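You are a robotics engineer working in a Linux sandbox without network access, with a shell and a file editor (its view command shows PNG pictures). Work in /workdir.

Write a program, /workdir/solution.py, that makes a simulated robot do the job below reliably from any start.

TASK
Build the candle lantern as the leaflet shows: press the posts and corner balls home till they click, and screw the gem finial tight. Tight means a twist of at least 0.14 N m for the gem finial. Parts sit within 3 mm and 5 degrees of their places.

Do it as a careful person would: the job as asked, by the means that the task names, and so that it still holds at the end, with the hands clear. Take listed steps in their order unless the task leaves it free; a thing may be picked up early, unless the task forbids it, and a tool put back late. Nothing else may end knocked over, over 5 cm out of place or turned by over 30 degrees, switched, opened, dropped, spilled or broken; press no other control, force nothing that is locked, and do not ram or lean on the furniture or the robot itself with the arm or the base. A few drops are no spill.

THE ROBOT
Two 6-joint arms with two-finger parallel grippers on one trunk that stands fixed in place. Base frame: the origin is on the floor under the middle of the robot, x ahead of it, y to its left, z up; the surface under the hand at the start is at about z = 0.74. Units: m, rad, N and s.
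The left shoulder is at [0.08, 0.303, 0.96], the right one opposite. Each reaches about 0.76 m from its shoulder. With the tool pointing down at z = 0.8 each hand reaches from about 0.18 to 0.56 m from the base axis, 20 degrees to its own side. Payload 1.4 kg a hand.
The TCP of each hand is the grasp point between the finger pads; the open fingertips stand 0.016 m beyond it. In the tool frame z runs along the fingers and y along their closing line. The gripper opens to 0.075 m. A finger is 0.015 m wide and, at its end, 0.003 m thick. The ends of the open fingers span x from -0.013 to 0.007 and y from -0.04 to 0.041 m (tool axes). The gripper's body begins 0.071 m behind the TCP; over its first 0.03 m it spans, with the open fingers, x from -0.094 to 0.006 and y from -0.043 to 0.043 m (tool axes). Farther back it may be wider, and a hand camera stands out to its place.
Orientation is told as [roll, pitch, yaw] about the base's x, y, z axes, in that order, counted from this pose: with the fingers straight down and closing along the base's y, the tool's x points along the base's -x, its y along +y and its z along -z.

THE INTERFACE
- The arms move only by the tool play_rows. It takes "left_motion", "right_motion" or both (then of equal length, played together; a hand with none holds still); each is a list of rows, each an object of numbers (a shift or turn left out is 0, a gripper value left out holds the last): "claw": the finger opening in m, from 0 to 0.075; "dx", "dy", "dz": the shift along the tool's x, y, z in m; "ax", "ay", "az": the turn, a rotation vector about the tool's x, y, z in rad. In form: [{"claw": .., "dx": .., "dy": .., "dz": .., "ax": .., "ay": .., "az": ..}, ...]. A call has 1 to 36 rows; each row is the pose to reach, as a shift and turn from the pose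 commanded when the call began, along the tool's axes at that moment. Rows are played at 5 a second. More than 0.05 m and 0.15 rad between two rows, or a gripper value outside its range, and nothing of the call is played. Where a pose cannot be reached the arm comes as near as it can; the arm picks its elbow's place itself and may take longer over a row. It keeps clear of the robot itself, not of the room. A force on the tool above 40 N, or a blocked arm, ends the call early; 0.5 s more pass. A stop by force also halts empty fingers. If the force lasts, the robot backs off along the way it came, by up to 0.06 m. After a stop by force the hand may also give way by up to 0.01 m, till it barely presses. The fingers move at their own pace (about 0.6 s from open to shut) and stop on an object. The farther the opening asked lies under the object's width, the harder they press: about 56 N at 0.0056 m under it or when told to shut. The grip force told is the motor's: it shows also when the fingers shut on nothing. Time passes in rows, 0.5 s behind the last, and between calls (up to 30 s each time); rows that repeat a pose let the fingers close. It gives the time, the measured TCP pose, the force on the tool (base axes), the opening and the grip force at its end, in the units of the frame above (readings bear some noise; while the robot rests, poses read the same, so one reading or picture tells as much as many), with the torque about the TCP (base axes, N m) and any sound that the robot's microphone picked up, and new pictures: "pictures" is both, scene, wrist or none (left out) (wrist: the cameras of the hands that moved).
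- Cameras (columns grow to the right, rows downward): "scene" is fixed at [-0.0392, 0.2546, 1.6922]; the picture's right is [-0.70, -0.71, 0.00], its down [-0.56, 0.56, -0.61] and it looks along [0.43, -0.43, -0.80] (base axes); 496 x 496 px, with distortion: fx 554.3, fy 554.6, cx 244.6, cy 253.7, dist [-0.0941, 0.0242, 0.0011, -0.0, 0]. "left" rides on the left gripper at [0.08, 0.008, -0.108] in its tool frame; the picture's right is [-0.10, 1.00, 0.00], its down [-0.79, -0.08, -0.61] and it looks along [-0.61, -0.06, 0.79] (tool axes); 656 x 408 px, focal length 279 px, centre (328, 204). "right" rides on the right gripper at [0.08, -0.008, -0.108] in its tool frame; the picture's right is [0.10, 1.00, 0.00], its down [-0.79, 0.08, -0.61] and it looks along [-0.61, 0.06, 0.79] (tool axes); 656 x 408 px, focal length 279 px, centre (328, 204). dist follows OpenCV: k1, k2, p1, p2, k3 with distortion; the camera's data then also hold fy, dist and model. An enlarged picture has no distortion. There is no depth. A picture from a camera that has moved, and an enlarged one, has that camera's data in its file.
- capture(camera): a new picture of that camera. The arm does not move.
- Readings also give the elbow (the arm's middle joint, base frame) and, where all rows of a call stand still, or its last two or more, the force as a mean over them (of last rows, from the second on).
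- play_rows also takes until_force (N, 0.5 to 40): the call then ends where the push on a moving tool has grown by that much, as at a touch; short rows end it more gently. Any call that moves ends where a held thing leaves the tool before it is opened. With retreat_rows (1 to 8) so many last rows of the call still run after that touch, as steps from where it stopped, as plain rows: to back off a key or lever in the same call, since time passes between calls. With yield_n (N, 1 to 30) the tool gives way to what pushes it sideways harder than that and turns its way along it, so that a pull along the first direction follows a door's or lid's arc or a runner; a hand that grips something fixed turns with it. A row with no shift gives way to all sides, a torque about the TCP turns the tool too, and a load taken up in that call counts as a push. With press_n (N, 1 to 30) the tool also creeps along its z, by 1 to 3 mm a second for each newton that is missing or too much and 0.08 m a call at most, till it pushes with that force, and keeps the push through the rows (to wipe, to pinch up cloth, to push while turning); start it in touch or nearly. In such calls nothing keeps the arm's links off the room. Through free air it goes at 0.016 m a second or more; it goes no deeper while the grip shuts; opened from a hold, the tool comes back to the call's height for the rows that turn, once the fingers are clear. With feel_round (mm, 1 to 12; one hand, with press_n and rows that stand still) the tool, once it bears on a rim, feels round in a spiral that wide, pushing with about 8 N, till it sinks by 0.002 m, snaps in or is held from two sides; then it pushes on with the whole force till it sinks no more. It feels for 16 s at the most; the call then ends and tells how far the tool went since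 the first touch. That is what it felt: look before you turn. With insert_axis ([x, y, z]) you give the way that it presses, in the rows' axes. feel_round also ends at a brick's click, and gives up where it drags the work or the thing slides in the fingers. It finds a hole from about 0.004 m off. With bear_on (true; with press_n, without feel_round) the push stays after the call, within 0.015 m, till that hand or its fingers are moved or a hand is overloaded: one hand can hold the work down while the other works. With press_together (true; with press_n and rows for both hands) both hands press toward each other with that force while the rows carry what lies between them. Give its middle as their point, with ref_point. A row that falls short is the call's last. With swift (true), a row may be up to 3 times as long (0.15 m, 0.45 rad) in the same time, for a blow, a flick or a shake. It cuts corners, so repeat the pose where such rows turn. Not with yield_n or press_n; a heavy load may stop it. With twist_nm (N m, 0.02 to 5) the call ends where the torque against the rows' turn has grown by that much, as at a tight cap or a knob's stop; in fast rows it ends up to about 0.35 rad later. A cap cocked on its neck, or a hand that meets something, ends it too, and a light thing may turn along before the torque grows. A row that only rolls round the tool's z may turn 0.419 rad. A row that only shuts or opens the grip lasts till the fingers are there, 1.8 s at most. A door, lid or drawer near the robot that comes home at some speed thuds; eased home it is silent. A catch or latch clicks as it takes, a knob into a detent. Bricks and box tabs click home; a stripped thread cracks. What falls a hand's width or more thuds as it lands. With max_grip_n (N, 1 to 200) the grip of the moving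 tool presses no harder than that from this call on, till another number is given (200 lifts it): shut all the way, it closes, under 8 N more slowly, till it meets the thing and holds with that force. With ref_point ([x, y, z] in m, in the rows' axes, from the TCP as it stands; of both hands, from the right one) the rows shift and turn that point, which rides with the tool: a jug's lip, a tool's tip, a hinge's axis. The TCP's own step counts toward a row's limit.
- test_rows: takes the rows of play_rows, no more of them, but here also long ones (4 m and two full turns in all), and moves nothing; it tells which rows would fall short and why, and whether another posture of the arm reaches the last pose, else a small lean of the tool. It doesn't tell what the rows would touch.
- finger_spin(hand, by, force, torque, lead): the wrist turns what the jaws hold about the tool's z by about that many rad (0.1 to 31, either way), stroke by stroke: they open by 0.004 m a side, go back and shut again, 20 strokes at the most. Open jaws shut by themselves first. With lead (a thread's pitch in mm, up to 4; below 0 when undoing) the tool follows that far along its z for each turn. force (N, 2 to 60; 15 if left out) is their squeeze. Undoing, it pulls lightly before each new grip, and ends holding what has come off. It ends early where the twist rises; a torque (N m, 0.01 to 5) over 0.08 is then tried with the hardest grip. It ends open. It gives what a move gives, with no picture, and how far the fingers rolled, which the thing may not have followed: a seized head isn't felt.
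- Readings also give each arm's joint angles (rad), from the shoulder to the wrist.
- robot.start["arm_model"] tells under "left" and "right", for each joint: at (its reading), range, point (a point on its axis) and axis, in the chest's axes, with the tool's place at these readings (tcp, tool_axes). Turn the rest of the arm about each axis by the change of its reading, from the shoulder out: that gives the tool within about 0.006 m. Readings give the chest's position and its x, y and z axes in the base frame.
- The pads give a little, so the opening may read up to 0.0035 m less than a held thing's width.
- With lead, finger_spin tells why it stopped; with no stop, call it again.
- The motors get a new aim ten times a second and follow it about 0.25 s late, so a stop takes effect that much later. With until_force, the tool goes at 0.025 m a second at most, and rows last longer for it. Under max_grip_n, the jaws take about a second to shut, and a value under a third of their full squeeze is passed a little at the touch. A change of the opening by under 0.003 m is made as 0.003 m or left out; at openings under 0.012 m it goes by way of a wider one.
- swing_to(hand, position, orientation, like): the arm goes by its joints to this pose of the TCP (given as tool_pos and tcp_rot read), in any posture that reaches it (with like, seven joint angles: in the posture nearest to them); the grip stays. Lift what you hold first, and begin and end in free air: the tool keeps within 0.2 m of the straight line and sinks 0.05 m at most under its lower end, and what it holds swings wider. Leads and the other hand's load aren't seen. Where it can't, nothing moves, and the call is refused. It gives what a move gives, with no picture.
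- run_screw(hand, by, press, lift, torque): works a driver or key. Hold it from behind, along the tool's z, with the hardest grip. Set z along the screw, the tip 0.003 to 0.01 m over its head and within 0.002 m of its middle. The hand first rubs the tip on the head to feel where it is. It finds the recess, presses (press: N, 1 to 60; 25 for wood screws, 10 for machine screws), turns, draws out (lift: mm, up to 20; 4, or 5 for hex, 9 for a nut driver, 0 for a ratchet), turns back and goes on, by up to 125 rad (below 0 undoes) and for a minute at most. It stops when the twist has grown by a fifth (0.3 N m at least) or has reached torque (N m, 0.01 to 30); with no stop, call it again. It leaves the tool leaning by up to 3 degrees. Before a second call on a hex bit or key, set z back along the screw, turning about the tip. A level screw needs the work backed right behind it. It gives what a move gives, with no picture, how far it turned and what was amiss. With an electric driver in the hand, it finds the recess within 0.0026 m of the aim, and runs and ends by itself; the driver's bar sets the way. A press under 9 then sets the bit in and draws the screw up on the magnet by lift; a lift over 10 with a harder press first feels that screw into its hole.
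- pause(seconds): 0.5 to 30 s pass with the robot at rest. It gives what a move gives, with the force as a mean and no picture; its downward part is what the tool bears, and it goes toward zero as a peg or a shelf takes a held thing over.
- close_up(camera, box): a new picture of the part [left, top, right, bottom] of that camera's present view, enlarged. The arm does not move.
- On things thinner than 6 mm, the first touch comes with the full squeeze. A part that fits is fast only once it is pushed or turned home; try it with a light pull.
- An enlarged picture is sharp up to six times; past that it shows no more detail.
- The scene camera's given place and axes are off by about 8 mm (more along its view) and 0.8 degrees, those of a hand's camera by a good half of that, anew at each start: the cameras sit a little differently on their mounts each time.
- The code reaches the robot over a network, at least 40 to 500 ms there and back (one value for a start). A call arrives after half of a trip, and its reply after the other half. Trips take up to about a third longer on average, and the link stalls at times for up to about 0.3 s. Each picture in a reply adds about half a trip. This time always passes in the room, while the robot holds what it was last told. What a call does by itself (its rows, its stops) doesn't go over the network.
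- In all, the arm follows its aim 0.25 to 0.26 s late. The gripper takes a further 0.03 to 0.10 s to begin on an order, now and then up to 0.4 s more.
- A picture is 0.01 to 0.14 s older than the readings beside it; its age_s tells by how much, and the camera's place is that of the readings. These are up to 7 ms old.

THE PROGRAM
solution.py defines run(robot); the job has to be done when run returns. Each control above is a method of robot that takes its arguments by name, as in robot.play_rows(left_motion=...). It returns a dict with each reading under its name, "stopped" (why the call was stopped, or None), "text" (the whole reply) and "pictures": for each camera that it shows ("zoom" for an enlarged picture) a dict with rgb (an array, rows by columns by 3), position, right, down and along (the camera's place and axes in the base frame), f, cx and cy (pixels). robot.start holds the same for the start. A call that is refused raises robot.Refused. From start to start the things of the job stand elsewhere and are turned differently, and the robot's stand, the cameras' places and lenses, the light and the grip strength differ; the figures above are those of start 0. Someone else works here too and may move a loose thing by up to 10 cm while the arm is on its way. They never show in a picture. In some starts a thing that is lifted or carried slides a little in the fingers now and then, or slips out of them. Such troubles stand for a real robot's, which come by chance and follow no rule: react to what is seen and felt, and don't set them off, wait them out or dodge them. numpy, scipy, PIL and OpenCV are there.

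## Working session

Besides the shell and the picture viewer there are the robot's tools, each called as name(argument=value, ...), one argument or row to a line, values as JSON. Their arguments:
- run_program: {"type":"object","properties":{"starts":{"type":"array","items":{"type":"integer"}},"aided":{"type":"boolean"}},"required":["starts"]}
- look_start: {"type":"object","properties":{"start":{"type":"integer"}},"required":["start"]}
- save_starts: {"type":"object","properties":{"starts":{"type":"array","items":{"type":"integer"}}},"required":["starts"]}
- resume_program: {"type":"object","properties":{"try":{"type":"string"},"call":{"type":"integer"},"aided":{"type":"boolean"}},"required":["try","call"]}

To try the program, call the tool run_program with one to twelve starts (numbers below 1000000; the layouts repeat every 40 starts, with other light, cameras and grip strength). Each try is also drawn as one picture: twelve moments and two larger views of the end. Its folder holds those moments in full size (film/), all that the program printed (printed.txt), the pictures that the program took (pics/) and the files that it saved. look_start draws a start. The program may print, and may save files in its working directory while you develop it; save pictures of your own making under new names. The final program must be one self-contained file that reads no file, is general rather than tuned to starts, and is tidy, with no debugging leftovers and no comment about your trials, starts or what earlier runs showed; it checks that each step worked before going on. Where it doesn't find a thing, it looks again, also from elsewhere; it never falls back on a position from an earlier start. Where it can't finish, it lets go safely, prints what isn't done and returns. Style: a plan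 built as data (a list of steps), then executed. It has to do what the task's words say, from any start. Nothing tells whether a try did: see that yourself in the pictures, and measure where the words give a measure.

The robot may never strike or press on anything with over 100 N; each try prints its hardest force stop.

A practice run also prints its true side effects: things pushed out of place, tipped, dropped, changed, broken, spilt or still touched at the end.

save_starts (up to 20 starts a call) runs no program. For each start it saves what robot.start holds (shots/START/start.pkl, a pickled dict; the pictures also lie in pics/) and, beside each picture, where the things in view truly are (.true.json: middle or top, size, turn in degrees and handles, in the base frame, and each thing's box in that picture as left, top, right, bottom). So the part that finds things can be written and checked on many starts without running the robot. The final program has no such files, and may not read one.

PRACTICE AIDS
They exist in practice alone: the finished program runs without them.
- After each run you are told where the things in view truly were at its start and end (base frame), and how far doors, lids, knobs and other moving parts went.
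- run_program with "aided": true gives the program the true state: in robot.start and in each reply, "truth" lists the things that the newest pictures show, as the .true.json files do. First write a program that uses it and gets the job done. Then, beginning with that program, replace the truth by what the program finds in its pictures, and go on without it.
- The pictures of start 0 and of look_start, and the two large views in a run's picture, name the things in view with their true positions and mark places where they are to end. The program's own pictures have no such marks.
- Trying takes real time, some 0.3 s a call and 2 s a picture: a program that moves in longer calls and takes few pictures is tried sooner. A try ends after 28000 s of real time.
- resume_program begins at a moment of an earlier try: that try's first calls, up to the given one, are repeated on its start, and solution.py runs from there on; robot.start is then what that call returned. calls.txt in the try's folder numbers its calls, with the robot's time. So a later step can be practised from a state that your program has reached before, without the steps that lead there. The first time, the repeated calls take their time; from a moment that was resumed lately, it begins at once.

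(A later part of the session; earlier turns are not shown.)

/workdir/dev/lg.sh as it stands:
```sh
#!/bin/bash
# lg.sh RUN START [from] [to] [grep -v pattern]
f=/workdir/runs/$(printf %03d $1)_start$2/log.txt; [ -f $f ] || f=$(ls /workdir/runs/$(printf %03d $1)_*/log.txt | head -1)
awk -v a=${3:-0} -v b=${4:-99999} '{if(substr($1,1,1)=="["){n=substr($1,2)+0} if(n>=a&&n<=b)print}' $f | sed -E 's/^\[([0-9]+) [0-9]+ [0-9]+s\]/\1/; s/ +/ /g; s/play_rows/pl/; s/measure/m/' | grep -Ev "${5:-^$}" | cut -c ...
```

```bash
cd /workdir; W=150 dev/lg.sh 36 48 1045 1180 'pl [lr] [123] |m [lr] (left|right|tray|rack|plinth)' | cut -c1-125 | head -130
```

```text
1045 m r frame True sup 0.94 seen 0.51 surp 2 moved [ 0.6 -0.7 -0.2 -0. 0.1 -0.1] z1.9
1045 ALIGN [-1.67 1.09 6.71 -0.06 -0.17 -0.08] doubt 0.28
1046 pl r 4 [ 0.26 0.82 2.06 -0.08 -0.15 -0. ] F[0. 2. 2.] T[-0.03 -0.05 0. ] w21.3 
1047 m r ball 1 True sup 0.79 seen 0.62 surp 0 moved [-0. -0. -0. -0. 0. 0.] z4.5
1048 m r frame True sup 0.94 seen 0.51 surp 2 moved [ 0.9 -0.7 0.1 -0. 0. -0.1] z1.9
1048 ALIGN [-1.62 1.14 5.96 -0.09 -0.17 -0.01] doubt 0.27
1049 pl r 4 [ 0.91 0.76 0.85 -0.07 -0.15 -0.02] F[-2. -1. -0.] T[ 0.04 -0.02 -0.02] w21.3 
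1051 pl r 13 [ 2.12 0.77 -3.42 0.13 -0.38 0.08] F[ 1. 5. -1.] T[-0.02 0.03 -0.04] w21.3 
1051 DOWN [ 0.35 -2.02 2.29 0.12 0.66 -0.04]
1053 pl r 13 [-0.6 -0.53 -2.82 0.18 -0.58 -0.33] F[-0. -2. 0.] T[-0.01 -0.01 0.01] w21.3 
1053 DOWN [-0.92 -1.07 2.26 0.1 0.51 0.48]
1054 m r ball 1 True sup 0.69 seen 0.64 surp 0 moved [-0. 0. -0.1 0. 0. -0. ] z4.5
1055 m r frame True sup 0.94 seen 0.49 surp 3 moved [-1.1 -0.7 -0.5 -0.2 0.1 0.1] z1.9
1055 IN [-0.52 -0.29 2.42 0.12 0.38 0.25]
1057 pl r 5 [ 13.31 -0.43 -35.69 0.09 0.04 -0.07] F[ 1. -1. -2.] T[0.05 0. 0.04] w30.3 
1058 m r frame True sup 0.92 seen 0.55 surp 1 moved [-0.9 0.5 0.1 0.1 0.1 0.2] z2.0
1059 m r ball 1 True sup 0.83 seen 0.94 surp 0 moved [ 0.1 -0.3 0.4 0. 0. 0. ] z4.5
1059 SEATED [True] [ 0.08 -0.34 0.32 0. 0. 0. ]
1060 pl r 35 [ 12.48 657.63 -66.47 -62.33 32.59 212.95] F[ 0. 0. -2.] T[-0.06 0. 0.01] w30.3 
1062 pl l 16 [ 303.86 -348.44 50.27 1.48 0.08 -8.91] F[ 2. -0. 1.] T[ 0.01 0.06 -0.06] w6.6 
1063 m l frame True sup 0.89 seen 0.77 surp 1 moved [-0.6 -0.5 0. -0. 0. -0.3] z1.6
1064 m l ball 1 True sup 0.77 seen 0.94 surp 6 moved [-0.1 0.5 0.9 -0. 0. -0.1] z4.5
1065 pl l 4 [ 5.8 0.07 10.15 0.47 -0.07 0.68] F[ 4. -1. 2.] T[-0.02 0.06 -0.07] w6.6 
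1067 m l frame True sup 0.89 seen 0.69 surp 2 moved [ 0.5 1.2 -0.1 0. -0. 0.2] z1.6
1068 m l ball 1 True sup 0.80 seen 0.75 surp 2 moved [ 0.2 0.2 0.1 0. 0. -0. ] z4.5
1070 pl l 4 [-0.75 0.43 -0. 0.23 0.04 0.07] F[ 2. -1. 2.] T[0. 0.04 0.02] w6.6 
1071 pl l 4 [-0.4 -0.65 -0. 0.17 0.05 -0.33] F[ 1. -2. 1.] T[-0.01 0.03 0.01] w6.6 
1072 pl l 4 [ 0.87 -0.49 -0.01 -0.05 0.05 -0.05] F[ 0. -0. 2.] T[-0.02 0.03 -0.04] w6.6 
1074 pl l 13 [-1.6 0.81 -1.66 -0.08 -0.13 -0.12] F[ 4. -2. 3.] T[0.05 0.05 0.06] w6.6 {'heard': 'snap'}
1074 POKED 20 [ 1. 1. -0.1] True
1075 pl l 6 [ -0.37 -1.3 -31.38 0.4 0.59 -0.24] F[-0. 0. -2.] T[-0.04 0.01 0.01] w6.6 
1076 CHECKPOINT near right ball
1077 pl l 16 [-353.4 294.42 -67.73 -1.17 -0.4 8.66] F[ 0. -2. -0.] T[0.02 0.01 0.02] w14.4 
1078 FETCH ball 4 right cost 1.9 tilt 6 [-2. 0. 11.5] slant 0
1079 pl r 17 [184.43 415.46 181.34 -0.49 3.39 -50.14] F[ 8. 0. -0.] T[0.05 0.08 0.05] w36.3 
1080 m r ball 4 False sup 0.12 seen 0.93 surp -1 moved [0. 0. 0. 0. 0. 0.] z4.5
1082 TROUBLE near right ball : the ball 4 is not where it should be
1084 pl r 8 [ 88.73 -82.25 -166.11 0.21 -7.6 22.37] F[3. 1. 1.] T[-0.01 -0.06 0.02] w14.4 
1086 m r ball 4 False sup 0.09 seen 0.94 surp -1 moved [ 0. 0. -0. -0. 0. -0.] z4.5
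1087 examine ball 4 sup 0.72 seen 0.95 col 0.90 [ 0.47 -0.4 0.75] tilt 3/0
1087 FRONT 284.20559431744994 206.06242831856125
1088 FETCH ball 4 right cost 2.0 tilt 2 [-0.52 1.93 11.5 ] slant 0
1089 pl r 10 [-171.15 -125.05 188.05 2.73 2.89 52.43] F[ 5. -1. -1.] T[ 0.05 0.05 -0.01] w36.3 
1090 m r ball 4 True sup 0.68 seen 0.93 surp 5 moved [-2.2 -0.8 2. 1.8 -0.4 -0.4] z4.5
1094 m r ball 4 True sup 0.61 seen 0.93 surp 1 moved [-0.4 -0.2 0.5 0.3 -0.1 -0.1] z4.5
1100 pl r 6 [ 0.77 -0.21 -35.2 -0.04 0.09 0.06] F[-0. 0. -0.] T[-0.04 -0.04 -0.02] w20.7 
1101 m r ball 4 True sup 0.73 seen 0.60 surp 2 moved [ 0.1 0.5 1.6 -0.6 2. -0.5] z4.5
1102 m r ball 4 True sup 0.70 seen 0.60 surp 0 moved [-0. 0.1 0.2 -0. -0. -0. ] z4.5
1102 PLACE costs [1.31 1.41 1.51]
1104 pl r 29 [ 493.07 -47.63 -276.84 -115.34 -53.1 -136.71] F[2. 2. 0.] T[-0.04 0.05 0.02] w20.7 
1105 m r ball 4 True sup 0.71 seen 0.68 surp 0 moved [ 0.1 -0.2 -0.1 -13.6 0.4 -14. ] z4.5
1106 pl l 27 [ 324.26 -331.24 -88.21 88.83 -71.25 137.16] F[4. 3. 2.] T[ 0.02 0.08 -0.05] w30.6 
1107 m l ball 4 True sup 0.93 seen 0.48 surp 0 moved [ -0.5 -0.2 -0.6 -153.5 33.4 -72.3] z4.5
1107 TROUBLE near right ball : the hole of the ball 4 does not show
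1108 m r ball 4 True sup 0.75 seen 0.58 surp 0 moved [ 0.1 -0.2 -0.1 -101.4 13.9 -86.4] z4.5
1108 PLACE costs [ 4.08 4.5 1000000.82]
1109 pl l 27 [ 111.93 -138.71 -435.94 -88.02 71.71 -136.76] F[-2. -3. -2.] T[ 0. -0.07 -0.07] w30.6 
1111 pl r 7 [ 6.02 -37.35 -100.78 1.47 10.24 -31.62] F[ 3. 1. -1.] T[ 0.05 -0.04 0.01] w20.7 
1112 m r ball 4 True sup 0.71 seen 0.59 surp 0 moved [-0. 0.2 -0. -0. 0. -0.1] z4.5
1113 pl l 21 [ 384.64 -416.33 -116.16 72.33 -6.33 91.38] F[-4. 1. -3.] T[0.01 0.02 0.11] w30.6 
1114 m l ball 4 True sup 0.71 seen 0.48 surp 1 moved [ -1. 0.2 2. 164.6 51.2 20.3] z4.5
1114 TROUBLE near right ball : the hole of the ball 4 does not show
1115 m r ball 4 True sup 0.66 seen 0.57 surp 0 moved [ 0. -0. -0. -165.5 -51.6 -12.3] z4.5
1115 PLACE costs [3.55 3.62 3.68]
1116 pl l 21 [ 317.91 158.2 -456.59 -72.34 6.3 -91.43] F[-2. -5. -2.] T[ 0.03 -0.03 0.02] w30.6 
1118 pl r 5 [ -0.39 50.25 -0.85 -12.5 -15.16 -2.74] F[-2. 1. -0.] T[-0.01 -0.04 -0.03] w20.7 
1119 m r ball 4 True sup 0.74 seen 0.56 surp 0 moved [ 0. -0. -0. 0. 0. 0.] z4.5
1120 pl l 25 [ 407.09 -392.81 -61.02 83.77 36.17 27.15] F[ 2. -1. -0.] T[0.08 0.02 0. ] w30.6 
1121 m l ball 4 True sup 0.80 seen 0.55 surp 1 moved [ -0.6 -0.3 1.8 -1.3 90.9 -130.7] z4.5
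1121 TROUBLE near right ball : the hole of the ball 4 does not show
1122 m r ball 4 True sup 0.75 seen 0.57 surp 0 moved [ 0. -0. -0. 76. 48.3 89.7] z4.5
1122 PLACE costs [3.73 3.84 4. ]
1123 pl l 25 [ -58.4 56.18 -563.59 -83.73 -36.06 -27.29] F[-1. -3. -2.] T[ 0. -0.06 0.07] w30.6 
1125 pl r 8 [ 18.99 10.85 204.15 0.94 6.23 5.34] F[2. 0. 1.] T[-0.1 0.03 0.07] w20.7 
1126 m r ball 4 True sup 0.78 seen 0.57 surp 0 moved [-0. 0.1 -0. -0. -0. -0. ] z4.5
1127 pl l 20 [ 283.22 -260.37 -6.67 54.31 -53.67 104.73] F[2. 0. 2.] T[0.04 0.07 0.04] w30.6 
1128 m l ball 4 True sup 0.73 seen 0.50 surp 2 moved [ 1.7 0.1 -1.8 122.8 67.7 106.1] z4.5
1128 TROUBLE near right ball : the hole of the ball 4 does not show
1129 m r ball 4 True sup 0.73 seen 0.56 surp 0 moved [ -0. 0. -0. -120.5 -66.5 -109.4] z4.5
1129 PLACE costs [3.56 3.7 3.72]
1130 pl l 20 [ 195.37 161.48 -289.75 -54.21 53.88 -104.66] F[-4. -8. -4.] T[ 0.03 -0.05 -0.05] w30.6 
1132 pl r 19 [ -27.83 7.21 -216.58 6.88 0.07 118.58] F[ 4. -1. 2.] T[-0.04 0. 0.04] w20.7 
1133 m r ball 4 True sup 0.78 seen 0.57 surp 0 moved [-0.1 -0.2 0. -0. 0. -0. ] z4.5
1134 pl l 34 [ 424.55 -383.1 -70.19 75.32 -153.15 143.25] F[ 4. -2. -0.] T[0.05 0.08 0. ] w30.6 
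1135 m l ball 4 True sup 0.71 seen 0.60 surp 6 moved [ -3.7 0.5 1.6 -53.5 24.3 164.4] z4.5
1135 TROUBLE near right ball : the hole of the ball 4 does not show
1136 m r ball 4 True sup 0.75 seen 0.57 surp 0 moved [ -0.1 -0.1 0. 55.7 -25.6 -163.6] z4.5
1136 PLACE costs [1000000.8 1000000.8 1000000.8]
1136 REGRASP direct 1000000.8 down 1000006.6 over 27.1 [ 0.55 -0.04 -0.84]
1137 pl l 34 [-101.23 -50.9 -563.87 -76.26 152.37 -143.39] F[-2. -2. -2.] T[ 0. -0.06 -0.06] w30.6 
1139 pl r 24 [ -79.22 -34.39 148.38 40.03 -19.18 -149.41] F[ 0. -1. 5.] T[-0.08 0.1 0.01] w20.4 
1140 m r ball 4 True sup 0.72 seen 0.63 surp 0 moved [ -0.1 0.1 -0. -15.2 -4.3 -45.3] z4.5
1141 pl l 32 [ 256.25 -375.4 -29.33 1.48 90.53 23.55] F[ 5. -1. 3.] T[0. 0.06 0.06] w36.6 
1141 SHORT left hand out of reach, approached as far as the arm can: row 18 (row 18: joint 4 at its end (1 is at the shoulder
1141 NOT THERE 2 [ -3.18 -94.69 -13.92 -21.09 91.23 18.91] [-0.2 0.47 1.02 1.53 0.2 0.05] (array([-0.21, 1.53, 0.24, 2.92, 0.
1142 pl l 21 [ 17.53 -90.88 30.2 39.82 77.88 -39.86] F[-6. 0. -4.] T[ 0. -0.08 0.01] w36.6 
1142 SHORT left hand out of reach, approached as far as the arm can: row 7 (row 7: joint 4 at its end (1 is at the shoulder);
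1142 NOT THERE 2 [ 37.48 -71.29 -15.89 -12.34 87.75 15.9 ] [-0.22 0.37 1.18 1.53 0.34 0.06] (array([-0.21, 1.53, 0.24, 2.92, 
1143 pl l 21 [-18.79 -51.57 37.48 34.62 70.7 -44.61] F[-6. 0. -4.] T[0.04 0.02 0.02] w36.6 
1143 SHORT left hand out of reach, approached as far as the arm can: row 7 (row 7: joint 4 at its end (1 is at the shoulder);
1143 NOT THERE 2 [-30.56 -64.77 -18.52 -4.59 93.85 8.93] [-0.15 0.59 0.87 1.53 0.5 0.14] (array([-0.21, 1.53, 0.24, 2.92, 0.8
1144 pl l 21 [ 49.66 -61.52 41.41 27.74 72.74 -54.48] F[4. 2. 1.] T[ 0.05 0.01 -0.02] w36.6 
1144 SHORT left hand out of reach, approached as far as the arm can: row 10 (row 10: joint 4 at its end (1 is at the shoulder
1144 NOT THERE 2 [ 36.84 -37.57 17.71 2.55 76.56 5.82] [-0.19 0.53 1.21 1.53 0.65 0.12] (array([-0.21, 1.53, 0.24, 2.92, 0.87
1144 TROUBLE near right ball : the left arm finds no way to its place
1145 m r ball 4 True sup 0.77 seen 0.64 surp 0 moved [-0. 0. -0. 0.9 0.9 -1.4] z4.5
1145 PLACE costs [1000000.42 1000000.42 1000000.42]
1145 REGRASP direct 1000000.4 down 1000006.2 over 23.6 [-0.22 -0.35 -0.91]
1146 pl l 15 [ 248.01 285.43 -204.25 -32.79 -25.16 -65.98] F[2. 3. 0.] T[-0.02 -0.03 -0.03] w36.6 
1148 pl r 32 [110.77 -71.8 -88.8 -11.61 55.6 203.46] F[-1. 0. -1.] T[-0.09 -0.06 -0.06] w20.4 
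1149 m r ball 4 True sup 0.74 seen 0.61 surp 0 moved [ 0.1 0. -0. 0.8 2.1 1.6] z4.5
1150 pl l 25 [ 343.82 -476.18 -96.25 107.48 -11.32 65.78] F[ 2. -1. 1.] T[0. 0.01 0.04] w36.6 
1151 m l ball 4 True sup 0.91 seen 0.50 surp 2 moved [ -1.2 0.3 2.7 88.5 -17.3 -87.4] z4.5
1157 m l ball 4 True sup 0.93 seen 0.46 surp 0 moved [ 0.5 0.3 0.4 -0. -0.1 0.1] z4.5
1163 pl r 5 [ -1.55 0.35 -37.67 0.35 -0.2 0.22] F[ 5. -1. 2.] T[-0.12 0.02 -0.04] w36.6 
1164 m r ball 4 True sup 0.58 seen 0.35 surp 7 moved [ 2.8 1.8 -1.8 121.4 58.6 4.4] z4.5
1165 m l ball 4 True sup 0.85 seen 0.64 surp 3 moved [ -0.3 -1.7 -0.3 -94.2 -98.4 -18.1] z4.5
1166 m l ball 4 True sup 0.83 seen 0.64 surp 0 moved [ 0.1 -0.2 0.1 -0.1 0. 0.1] z4.5
1166 PLACE costs [2.59 2.64 5.37]
1167 pl r 18 [-107.28 -251.55 -407.89 61.73 -37.22 4.61] F[-3. 6. -4.] T[-0.01 -0.06 -0.08] w36.6 
1169 pl l 21 [ 13.45 39.45 -97.3 -34.66 26.54 124.38] F[ 3. -3. -1.] T[-0.13 0.01 0.08] w21.3 
1170 m l ball 4 True sup 0.76 seen 0.64 surp 1 moved [-0. -0.5 -0. -0. -0. -0.1] z4.5
1171 pl r 26 [ 313.25 480.66 -85.74 -71.86 -73.97 -136.94] F[-3. -0. -2.] T[-0.02 0. -0.08] w30.6 
1172 m r ball 4 True sup 0.76 seen 0.69 surp 0 moved [ 0.5 0.4 0.3 -9.6 -8.1 -26. ] z4.5
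1172 INSPECT [ 0.92 -0.12 -0.37]
1173 m l ball 4 True sup 0.71 seen 0.61 surp 0 moved [ 0. -0.3 -0. -0. -0. -0. ] z4.5
1173 PLACE costs [1000003.36 1000003.36 1000003.36]
1173 REGRASP direct 1000003.4 down 1000009.1 over 1000006.8 [ 0.92 -0.12 -0.37]
1173 TROUBLE near right ball : there is no place to put the ball 4 down
1174 m l ball 4 True sup 0.73 seen 0.62 surp 0 moved [ 0. -0.1 -0. -0. -0. -0. ] z4.5
```

```bash
cd /workdir; wc -l src/*; cat src/g_arm.py
```

```text
   117 src/a_geom.py
   138 src/b_shape.py
   198 src/c_parts.py
   319 src/d_vision.py
    80 src/e_kin.py
   106 src/f_belief.py
   226 src/g_arm.py
   157 src/h_room.py
   392 src/i_station.py
   169 src/j_grasps.py
   528 src/k_skills.py
    76 src/l_plan.py
  2506 total


# ---------------------------------------------------------------------------
# An arm: its readings, its true pose as far as it is known, and its motions
# ---------------------------------------------------------------------------

ROW_KEYS = ("dx", "dy", "dz", "ax", "ay", "az")
WIDEST = 75 * MM
LIGHT_GRIP, FULL_GRIP = 10, 200
LINK_MASSES = (1.2, 0.8, 0.45, 0.4, 0.4)
STIFFNESS = np.array([80, 80, 80, 10, 10, 10])   # of the joints, N m per rad
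WOBBLE = 0.0025
# Mean and deviation of the errors between readings and truth.
JOINT_ERRORS = np.vstack([
    [(0, WOBBLE)] * 6,                                                # what the terms below leave over
    [(0, 0.03)] * 6,                                                  # zero offsets
    [(0, 0), (0.004, 0.002), (0.004, 0.002), (0.014, 0.006), (0.014, 0.006), (0, 0)],  # give under weight
    [(0, 0), (0.002, 0.003), (0.002, 0.003), (0.002, 0.003), (0.002, 0.003), (0, 0)],  # play
    [(0, 0.005)] * 12])                                               # eccentricity
FRAME_ERRORS = np.vstack([
    [(0, 0.003)] * 3, [(0, 0.008), (-0.014, 0.008), (0, 0.008)],      # the arm's foot
    [(0, 0.002)] * 3, [(0, 0.001)] * 3])                              # link lengths, hand


class Trouble(Exception):
    """A step did not go as planned."""


def last_short_row(reply):
    """The number of the last row that the arm fell short of, or would; 0 if there is none."""
    rows = re.search(r"(?:fall short|the arm can): rows? ([\d, ]+)", reply["text"])
    return max(map(int, re.findall(r"\d+", rows[1]))) if rows else 0


class Camera(Body):
    def __init__(self, arm):
        super().__init__(arm.belief, name=arm.name)
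        first = arm.robot.start["pictures"][arm.name]
        self.lens, self.level = Lens(first), np.percentile(np.mean(first["rgb"], 2), 75)
        self.mount = inv(arm.read) @ self.lens.read_pose
        self.put(arm, self.mount, spread(4 * MM, 0.45 * DEG))

    def covers(self, tools, points, border=30):
        """Whether each point shows beside the fingers, for each tool pose."""
        views = np.linalg.inv(tools @ self.T)
        spots = points @ views[:, :3, :3].transpose(0, 2, 1) + views[:, None, :3, 3]
        across, down, ahead = np.moveaxis(spots, -1, 0)
        return self.lens.shows(spots, border) & (down < np.maximum(-0.16 * ahead, 1.1 * np.abs(across) - 0.3 * ahead))

    def shoot(self, points=None, most=6.0):
        """A picture, enlarged around points of the room if any are given."""
        zoom, robot = 1, self.parent.robot
        if points is not None:
            pixels = self.lens.project(moved(inv(self.pose()), points))
            size = np.array([self.lens.width, self.lens.height])
            low, high = np.clip(pixels.min(0), 0, size), np.clip(pixels.max(0), 0, size)
            zoom = min(most, (size / (high - low + 16)).min())
        if zoom > 1.1:
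            corner = np.clip((low + high - size / zoom) / 2, 0, size - size / zoom)
            data = robot.close_up(camera=self.name, box=np.r_[corner, corner + size / zoom].tolist())["pictures"]["zoom"]
        else:
            data = robot.capture(camera=self.name)["pictures"][self.name]
        picture = Picture(data, self.level)
        self.parent.sense(picture.read_pose @ inv(self.mount))
        return picture


class Arm:
    kind = None

    def __init__(self, robot, belief, name):
        self.robot, self.belief, self.name = robot, belief, name
        self.chain = Chain(robot.start["arm_model"][name], np.array(robot.start["chest position"]))
        errors = np.vstack([JOINT_ERRORS, FRAME_ERRORS])
        self.errors, self.slot = errors[:, 0], belief.add(self, np.diag(errors[:, 1] ** 2))
        self.read = self.rest = read_pose(robot.start, name)
        self.q, self.known = self.chain.solve(self.read)[0], None
        self.camera = Camera(self)
        self.held, self.clicked = None, False
        self.hear(robot.start)

    @property
    def shape(self):
        return hand_shape(max(0, round(self.opening / MM * 10)))

    def truly(self, q):
        """The true tool pose at joint readings q, and its Jacobian by the errors."""
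        points, axes, T = self.chain.frames(q)
        centres = np.vstack([(points[1:4] + points[2:5]) / 2, points[4] + np.outer([0.03, 0.09], T[:3, 2])])
        moments = np.cross(centres[None] - points[:, None], -9.81 * UP) * np.array(LINK_MASSES)[:, None]
        load = (np.triu(np.einsum("jki,ji->jk", moments, axes), -1)).sum(1)
        terms = np.hstack([np.diag(t) for t in (np.ones(6), np.ones(6), load, np.tanh(load / 0.1), np.sin(q), np.cos(q))])
        points, axes, T = self.chain.frames(q + terms @ self.errors[:len(JOINT_ERRORS)])
        shifts = np.hstack([unit(points[2:5] - points[1:4]).T, T[:3, :3]])
        frame = np.hstack([carry(pose(self.chain.base), T), np.vstack([shifts, 0 * shifts])])
        joints = np.vstack([np.cross(axes, T[:3, 3] - points).T, axes.T])
        return nudged(T, frame @ self.errors[len(JOINT_ERRORS):]), np.hstack([joints @ terms, frame])

    def pose(self):
        self.known = self.known or self.truly(self.q)
        return self.known[0]

    def jacobian(self):
        self.pose()
        J = self.belief.jacobian()
        J[:, self.slot] = self.known[1]
        return J

    def absorb(self, step):
        self.errors, self.known = self.errors + step, None

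    def joints_for(self, T):
        """The joint readings at which the tool truly is at T, and their room to the limits."""
        read = T
        for _ in range(3):
            q = self.chain.solve(read)[0]
            read = nudged(self.chain.tool(q), gap(T, self.truly(q)[0]))
        return self.chain.solve(read)

    def posture(self):
        """The joint angles that a flawless arm would have with its tool where this one's truly is."""
        return self.chain.solve(self.pose())[0]

    def spheres(self, claw=None):
        """Spheres in the tool frame that cover the hand and its load."""
        spheres = hand_spheres(round((self.opening if claw is None else claw) / MM))
        load = moved(self.held.T, skin(self.held.kind)) if self.held else np.zeros((0, 3))
        return np.vstack([spheres, np.c_[load, np.zeros(len(load))]])

    def obstacle(self, T):
        """For the tool at T: the hand's shape with its load, its pose, and spheres along the arm."""
        joints = self.chain.frames(self.chain.solve(T)[0])[0]
        limbs = np.vstack([np.linspace(a, b, 7) for a, b in zip(joints[1:4], joints[2:5])])
        hull = Shape().add(hand_hull(round(self.opening / MM)), np.eye(4))
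        return hull.add(self.held.shape, self.held.T) if self.held else hull, T, limbs

    def sense(self, read):
        q = self.chain.solve(read)[0]
        way = np.linalg.norm(q - self.q)
        keep = math.exp(-way / 0.35 - 0.08 * min(1, way / 0.01))
        wobble = slice(self.slot.start, self.slot.start + 6)
        self.belief.restate(wobble, keep * np.eye(len(self.belief.cov))[wobble], np.eye(6) * (1 - keep ** 2) * WOBBLE ** 2)
        self.errors[:6] *= keep
        self.read, self.q, self.known = read, q, None

    def hear(self, reply):
        self.sense(read_pose(reply, self.name))
        self.opening, self.reply = reply[self.name + "_opening"], reply
        self.force = np.array(reply[self.name + "_force"])
        self.clicked |= bool(re.search("snap|click", str(reply.get("heard"))))
        return reply

    def rows(self, reads, claw=None):
        rows, vector = [], np.zeros(3)
        for read in reads:
            step = inv(self.rest) @ read
            short = turn_of(step[:3, :3])
            vector = min(short, short - 2 * math.pi * unit(short), key=lambda way: np.linalg.norm(way - vector))
            rows.append(dict(zip(ROW_KEYS, np.r_[step[:3, 3], vector].tolist())))
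            if claw is not None:
                rows[-1]["claw"] = float(np.clip(claw, 0, WIDEST))
        return rows

    def play(self, reads, claw=None, touching=False, **options):
        """Plays poses, given as they would be read, until a call is stopped. Rows count from rest, the pose that the
        arm takes when nothing holds it back; so in free air each call makes up for the error of the one before."""
        reads = [T for start, end in itertools.pairwise([self.rest, *reads]) for T in between(start, end, 0.045, 0.14)]
        for first in range(0, len(reads), 36):
            batch = reads[first:first + 36]
            reply = self.hear(self.robot.play_rows(**{self.name + "_motion": self.rows(batch, claw)}, **options))
            self.rest = batch[-1] if touching and not reply["stopped"] and last_short_row(reply) < len(batch) else self.read
            if reply["stopped"]:
                return reply["stopped"]

    def reaches(self, poses):
        """Whether the robot agrees to take the tool to these poses, as far as its own body goes."""
        joints = [self.joints_for(T)[0] for T in poses]
        way = np.linspace(self.q, joints[0], 3 + int(np.abs(joints[0] - self.q).max() / 0.35))[1:-1]
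        rows = self.rows(self.chain.tool(np.vstack([way, joints])))
        return last_short_row(self.robot.test_rows(**{self.name + "_motion": rows})) <= len(way)

    def swing(self, corners, claw=None, pace=1.0):
        """Goes through joint postures, easing in and out."""
        corners = np.vstack([self.q, corners])
        fine = np.vstack([np.linspace(a, b, 40) for a, b in zip(corners, corners[1:])])
        reads = self.chain.tool(fine)
        shifts = np.linalg.norm(np.diff(reads[:, :3, 3], axis=0), axis=1) / 0.036
        turns = Rotation.from_matrix(reads[1:, :3, :3] @ reads[:-1, :3, :3].transpose(0, 2, 1)).magnitude() / 0.125
        way = np.r_[0, np.cumsum(np.maximum(shifts, turns) / pace)]
        speeds = np.r_[0.5, np.ones(max(0, math.ceil(way[-1] - 1.25))), 0.5, 0.25]
        marks = np.cumsum(speeds) / speeds.sum() * way[-1]
        return self.play(self.chain.tool(np.array([np.interp(marks, way, joint) for joint in fine.T]).T), claw)

    def glide(self, T, stride=12 * MM, via=(), touching=False):
        """Takes the tool in straight lines to where it truly is at T."""
        way = [on for start, end in itertools.pairwise([self.pose(), *via, T]) for on in between(start, end, stride, 0.1)]
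        return self.play(self.chain.tool(np.array([self.joints_for(on)[0] for on in way])), touching=touching)

    def grip(self, claw, force=FULL_GRIP):
        return self.play([self.rest] * 2, claw, touching=True, max_grip_n=force)

    def bearing(self, q, force, point):
        """The pose to command so that the tool, kept at posture q, pushes straight down at one of its own points."""
        tool = self.chain.tool(q)
        lever = carry(tool, tool @ pose(point))[:3] @ self.chain.jacobian(q)
        return self.chain.tool(q - force * lever[2] / STIFFNESS)

    def give(self, point):
        """How far one of the tool's own points yields upwards, in m per N."""
        return moved(self.read, point)[2] - moved(self.bearing(self.q, 1.0, point), point)[2]

    def press(self, force, point):
        """Pushes straight down and eases off again."""
        shares = np.r_[np.linspace(0.15, 1, 7), 1, 1, 0.7, 0.4, 0.15, 0.05]
        return self.play([self.bearing(self.q, force * share, point) for share in shares], touching=True)

    def swivel(self, angle, stride, force, point, twist):
        """Turns about the vertical through one of the tool's own points while pushing down on it. Tells whether the
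        twist was reached, and how far the tool turned."""
        start, count = self.pose(), math.ceil(abs(angle) / stride)
        tools = [swivelled(angle * (k + 1) / count, moved(start, point)) @ start for k in range(count)]
        stopped = self.play([self.bearing(self.joints_for(T)[0], force, point) for T in tools], touching=True, twist_nm=twist)
        turned = angle / 2 + yaw_of(yawed(-angle / 2) @ self.pose() @ inv(start))
        if not stopped:
            self.play([self.read])
        return "torque" in (stopped or ""), turned
```

```bash
cd /workdir; cat src/j_grasps.py; cat src/l_plan.py
```

```text
# ---------------------------------------------------------------------------
# Choosing grasps
# ---------------------------------------------------------------------------

GAPE = 13 * MM          # the fingers open this much wider than a part to take it
SLACK = 7 * MM          # and this much to let it go
HOVER = 18 * MM         # a part is brought this high over the mouth of its seat
HAND_OVER = 6.0         # what passing a part to the other hand costs
REGRASP = 4.0           # what standing it on the table to take it anew costs
FIRST_TURN = 40 * DEG
TIPS = 6 * MM           # the opening at which the fingertips press on a part
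FINGERTIP = np.array([-0.5, 0, 15.7]) * MM


def standoff(kind, grasp):
    """How far back from a grasp the fingers are well clear of the part."""
    return float(np.clip(FINGER[0, 0] * MM - moved(inv(grasp), kind.corners)[:, 2].min() + 18 * MM, 35 * MM, 70 * MM))


def steepness(tools):
    return (np.arccos(np.clip(-tools[..., 2, 2], -1, 1)) / 0.65) ** 2


def spheres_at(opening):
    return hand_spheres(round(min(opening, WIDEST) / MM))


def jaws(kind, gape):
    """Spheres for the hand, both while it holds a part and when it is opened by the gape."""
    shut = spheres_at(kind.width - MM)
    return np.vstack([spheres_at(kind.width + gape), shut[shut[:, 2] > 0]])


@functools.lru_cache(maxsize=None)
def awkwardness(kind, slant=0):
    """The cost of each grasp by itself: only the fingers' pads may touch the part."""
    opening = round((kind.width + SLACK) / MM) + 3 * bool(slant)
    spheres = hand_spheres(opening)
    free = [min((kind.shape.distance(moved(grasp, spheres[:, :3])) - spheres[:, 3]).min(),
                hand_hull(opening).distance(moved(inv(grasp), skin(kind))).min())
            for grasp in kind.slanted(kind.grasps, slant)]
    return np.where(np.array(free) > 0.3 * MM, kind.awkward + bool(slant) + (slant / 8) ** 2, NEVER)


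def crowding(kind, grasp, others):
    """The cost of a second hand at each of the other grasps while one holds the part; either may open and back off."""
    hull, facing = hand_hull(round(kind.width / MM - 1)), inv(grasp) @ others
    free = np.where(facing[:, 2, 2] < 0.4, 1.0, 0.0)
    for gape, back in ((-MM, 0), (GAPE, 0), (GAPE / 2, 0), (GAPE, 10 * MM)):
        spheres = (spheres_at(kind.width + gape) - (0, 0, back, 0)).astype(np.float32)
        for ways in (facing, np.linalg.inv(facing)):
            clear = free > MM
            points = spheres[:, :3] @ ways[clear, :3, :3].transpose(0, 2, 1) + ways[clear, None, :3, 3]
            apart = hull.distance(points.reshape(-1, 3)).reshape(-1, len(spheres)) - spheres[:, 3]
            free[clear] = np.minimum(free[clear], apart.min(1))
    return np.where(free > MM, 14 * MM / (np.abs(free) + 0.5 * MM), NEVER)


@functools.lru_cache(maxsize=None)
def pair_costs(kind):
    """For each two grasps, the cost of passing the part from the first to the second."""
    usable = np.flatnonzero(awkwardness(kind) < NEVER)
    turns = kind.turns[::max(1, len(kind.turns) // 4)]
    costs = np.full((len(kind.grasps),) * 2, NEVER)
    for first in usable:
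        seconds = usable[usable >= first]
        costs[first, seconds] = costs[seconds, first] = crowding(
            kind, kind.grasps[first], (turns[:, None] @ kind.grasps[seconds]).reshape(-1, 4, 4)).reshape(len(turns), -1).min(0)
    return costs + awkwardness(kind) + HAND_OVER


def pick_costs(room, arm, kind, place, gape=GAPE, slant=0):
    """By turn and grasp, in a room without the part."""
    tools = place @ kind.turns[:, None] @ kind.slanted(kind.grasps, slant)
    blind = room.blind((backed(0.03)(tools) @ arm.camera.T)[..., :3, 3], tools[..., :3, 3])
    costs = room.costs(arm.chain, tools, jaws(kind, gape), [backed(0.05), lifted(0.035)])
    return costs + steepness(tools) + awkwardness(kind, slant) + 4 * blind


def place_costs(room, arm, kind, seats, grasps):
    """By seat and grasp; the finial must also be turned a little at once, to take the thread."""
    tools = raised(seats, kind.drop)[:, None] @ grasps
    lifts = [lifted(kind.entry + HOVER), backed(0.035)]
    if kind is FINIAL:
        lifts.append(lambda T: swivelled(-FIRST_TURN, seats[0, :3, 3]) @ T)
    blind = room.blind((lifts[0](tools) @ arm.camera.T)[..., :3, 3], raised(seats, kind.entry)[:, None, :3, 3])
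    return room.costs(arm.chain, tools, jaws(kind, SLACK), lifts) + steepness(tools) + 2 * blind


def stands(room, arms, front, kind, attitude):
    """A few poses on level, free ground, within easy reach, for a part that is turned like attitude."""
    T = pose(R=attitude[:3, :3]) @ pose(-kind.middle)
    points = moved(T, kind.corners)
    radius = np.linalg.norm(points[:, :2], axis=1).max()
    disc = np.array([turn(UP * 2.4 * k) @ X * radius * math.sqrt(k / 80) for k in range(81)])
    spots = TABLE_SPOTS[TABLE_SPOTS[:, 0] > max(front + radius + 0.03, 0.24)] * (1, 1, 0)
    ground = room.heights(spots[:, None] + disc)
    spots[:, 2] = ground[:, 0, 0] - points[:, 2].min()
    level = (ground[..., 4].max(1) - ground[..., 0].min(1) < MM) & (ground[:, 0, 0] < TABLE + MAT + MM)
    costs = sum(((np.linalg.norm((spots - arm.chain.base)[:, :2], axis=1) - 0.32) / 0.12) ** 2 for arm in arms)
    costs, found = costs + 30 * (ground[..., -1].max(1) - ground[:, 0, 0]) + NEVER * ~level, []
    while len(found) < 4 and costs.min() < NEVER:
        found.append(pose(spots[costs.argmin()]) @ T)
        costs += NEVER * (np.linalg.norm(spots - spots[costs.argmin()], axis=1) < 0.07)
    return found


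def pokes(room, arm, top):
    """Choices for pressing down on a point with the tips of the empty fingers."""
    ways = itertools.product(np.arange(24) * 15 * DEG, np.arange(-3, 4) * 10 * DEG)
    tools = np.array([tool_pose(top, yaw, tilt) @ pose(-FINGERTIP) for yaw, tilt in ways])
    costs = room.costs(arm.chain, raised(tools, 5 * MM), spheres_at(TIPS), [lifted(0.03)]) + 3 * steepness(tools)
    return [Choice(cost, arm, [raised(T, 0.03), T], None) for cost, T in zip(costs, tools)]


def strokes(room, arm, part):
    """Choices of a grasp from which a part can be turned clockwise, and of how far."""
    kind, notch = part.kind, 15 * DEG
    grasps = np.array([yawed(-k * notch) for k in range(24)])[:, None] @ kind.grasps
    tools = part.pose() @ grasps
    costs = room.costs(arm.chain, tools, jaws(kind, GAPE), [backed(0.04)]) + steepness(tools) + awkwardness(kind)
    found = []
    for first, grasp in itertools.product(range(0, 24, 24 // kind.spins), range(len(kind.grasps))):
        way = np.roll(costs[:, grasp], -first)[:17]
        for count in range(2, np.argmax(np.r_[way, NEVER] >= NEVER)):
            poses = np.roll(tools[:, grasp], -first, axis=0)[:count + 1]
            found.append(Choice(way[:count + 1].mean() - 0.4 * count, arm, poses, (grasps[first, grasp], count * notch)))
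    return found


def meetings(room, giver, taker, options, costs, rng):
    """Choices of a place in the air where the taker can come to one of the options."""
    part, count = giver.held, 8000
    places = np.tile(np.eye(4), (count, 1, 1))
    places[:, :3, :3] = Rotation.random(count, rng).as_matrix()
    places[:, :3, 3] = rng.uniform((0.24, -0.14, 0.93), (0.44, 0.14, 1.1), (count, 3))
    tools = places @ pose(-part.kind.pad)
    keep = (giver.chain.solve(tools)[1] > 0.15) & (tools[:, 2, 2] < 0.3)
    places, best = tools[keep] @ part.T, np.argsort(costs)[:40]
    best = best[costs[best] < NEVER]
    reached = np.minimum(*(taker.chain.solve(way(places[:, None] @ options[best]))[1] for way in (backed(0), backed(0.045))))
    rough = np.where(reached > 0.12, costs[best] + 0.012 / np.maximum(reached, 0.1) ** 2 + 4 * places[:, 2:3, 3], NEVER)
    where, which = np.unravel_index(np.argsort(rough, axis=None)[:min(400, (rough < NEVER).sum())], rough.shape)
    total = (costs[best[which]] + room.costs(giver.chain, places[where] @ inv(part.T), giver.spheres(), least=15 * MM)
             + room.costs(taker.chain, places[where] @ options[best[which]], spheres_at(part.kind.width + GAPE),
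                          [backed(0.045)], 15 * MM))
    return [Choice(cost, giver, [places[at] @ inv(part.T)], options[best[k]]) for cost, at, k in zip(total, where, which)]


def lookouts(rooms, arm, points, facing, screen, rng):
    """Tool poses from which the arm's camera sees the points, if it can along facing and past the screen (shape,
    pose), the best first."""
    count, camera, middle = 6000, arm.camera, points.mean(0)
    spots = camera.lens.rays(rng.uniform((90, 70), (570, 320), (count, 2))) * rng.uniform(0.19, 0.36, (count, 1))
    tools = np.tile(np.eye(4), (count, 1, 1))
    tools[:, :3, :3] = Rotation.from_euler("xyz", rng.uniform((-0.9, -1.7, -3.2), (0.9, 1.7, 3.2), (count, 3))).as_matrix() @ FINGERS_DOWN
    tools[:, :3, 3] = middle - np.einsum("nij,nj->ni", tools[:, :3, :3], moved(camera.T, spots))
    tools = tools[(arm.chain.solve(tools)[1] > 0.15) & (np.minimum(tools, tools @ camera.T)[:, 0, 3] > 0.14)]
    eyes = (tools @ camera.T)[:, :3, 3]
    costs = (12 * (1 - camera.covers(tools, points).mean(1)) + 6 * (1 - np.abs(unit(eyes - middle) @ facing))
             + 8 * np.linalg.norm(eyes - middle, axis=1) + 6 * rooms[0].blind(eyes, middle))
    best = np.argsort(costs)[:150]
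    costs = costs[best] + sum(room.costs(arm.chain, tools[best], spheres_at(14 * MM), least=19 * MM) for room in rooms) / 2
    shape, place = screen
    costs += [6 * shape.hides(moved(inv(place), eye), moved(inv(place), points)).mean() for eye in eyes[best]]
    log("LOOKOUTS", len(tools), np.sort(costs)[:4])
    return [tools[best[k]] for k in np.argsort(costs)[:6] if costs[k] < 14]


# ---------------------------------------------------------------------------
# The plan
# ---------------------------------------------------------------------------

Step = collections.namedtuple("Step", "name skill kind mate seat within pushes guide", defaults=(None, None, None, MM, (), None))


def seat_at(x, y, z, quarter=0):
    return pose(np.array([x, y, z]) * MM, QUARTERS[quarter])


FAR_TO_NEAR = {"far left": (1, 1), "far right": (1, -1), "near left": (-1, 1), "near right": (-1, -1)}
PLAN = [
    Step("arms calibrated", Builder.calibrate),
    Step("plinth within reach", Builder.bring_near),
    Step("cup in the ring", Builder.assemble, CUP, "plinth", seat_at(0, 0, 20)),
    Step("candle in the cup", Builder.assemble, CANDLE, "cup", seat_at(0, 0, 4)),
    *(Step(f"{corner} post", Builder.assemble, POST, "plinth", seat_at(50 * x, 50 * y, 20), pushes=(18, 26, 32))
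      for corner, (x, y) in FAR_TO_NEAR.items()),
    Step("mirror pane at the back", Builder.assemble, MIRROR, "plinth", seat_at(50, 0, 20, 1), guide=POST),
    Step("left lattice pane", Builder.assemble, PANE, "plinth", seat_at(0, 50, 20), guide=POST),
    Step("right lattice pane", Builder.assemble, PANE, "plinth", seat_at(0, -50, 20), guide=POST),
    Step("front lattice pane", Builder.assemble, PANE, "plinth", seat_at(-50, 0, 20, 1), guide=POST),
    Step("top frame", Builder.assemble, FRAME, "plinth", seat_at(0, 0, 120), guide=POST),
    *(Step(f"{corner} ball", Builder.assemble, BALL, "frame", seat_at(53 * x, 53 * y, 22.3), pushes=(12, 20, 28))
      for corner, (x, y) in FAR_TO_NEAR.items()),
    Step("roof", Builder.assemble, ROOF, "frame", seat_at(0, 0, 14.3)),
    Step("gem finial on its stud", Builder.assemble, FINIAL, "roof", raised(seat_at(0, 0, 37.5), THREAD), 0.7 * MM),
    Step("gem finial screwed tight", Builder.tighten, FINIAL, "roof", seat_at(0, 0, 37.5), 0.7 * MM),
]
HIGH_SEATS = [(step.kind, step.seat) for step in PLAN if step.kind in (MIRROR, PANE)] + [(FINIAL, seat_at(0, 0, 178))]
MOVES, SETBACKS = 70, 12    # the most that one step may take


def carry_out(builder, step):
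    """Works on a step until it reports that it is done; after a setback it looks again and goes on from there."""
    setbacks, builder.shunned = [], []
    for _ in range(MOVES):
        missing = builder.missing()
        try:
            builder.search(missing)
            if step.skill(builder, step):
                return
        except (Trouble, builder.robot.Refused) as trouble:
            log("TROUBLE", step.name, ":", trouble)
            setbacks += [str(trouble)] * (4 if builder.missing() and missing else 1)
            builder.shunned += [builder.aim] if builder.aim else []
            if len(setbacks) >= SETBACKS:
                break
    raise Trouble(setbacks[-1] if setbacks else "it does not come to an end")


def withdraw(builder):
    """Puts down what the hands hold and takes them away from the work."""
    for arm in builder.arms * 2:
        try:
            if arm.held:
                builder.put_down(arm)
            builder.park(arm)
        except (Trouble, builder.robot.Refused) as trouble:
            print(f"While clearing the {arm.name} hand: {trouble}.")


def run(robot):
    builder = Builder(robot)
    left = list(PLAN)
    try:
        while left:
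            carry_out(builder, left[0])
            left.pop(0)
    except Trouble as trouble:
        print(f"Stopped at '{left[0].name}': {trouble}.")
    withdraw(builder)
    print("Not done: " + "; ".join(step.name for step in left) + "." if left else "The lantern is built.")
```

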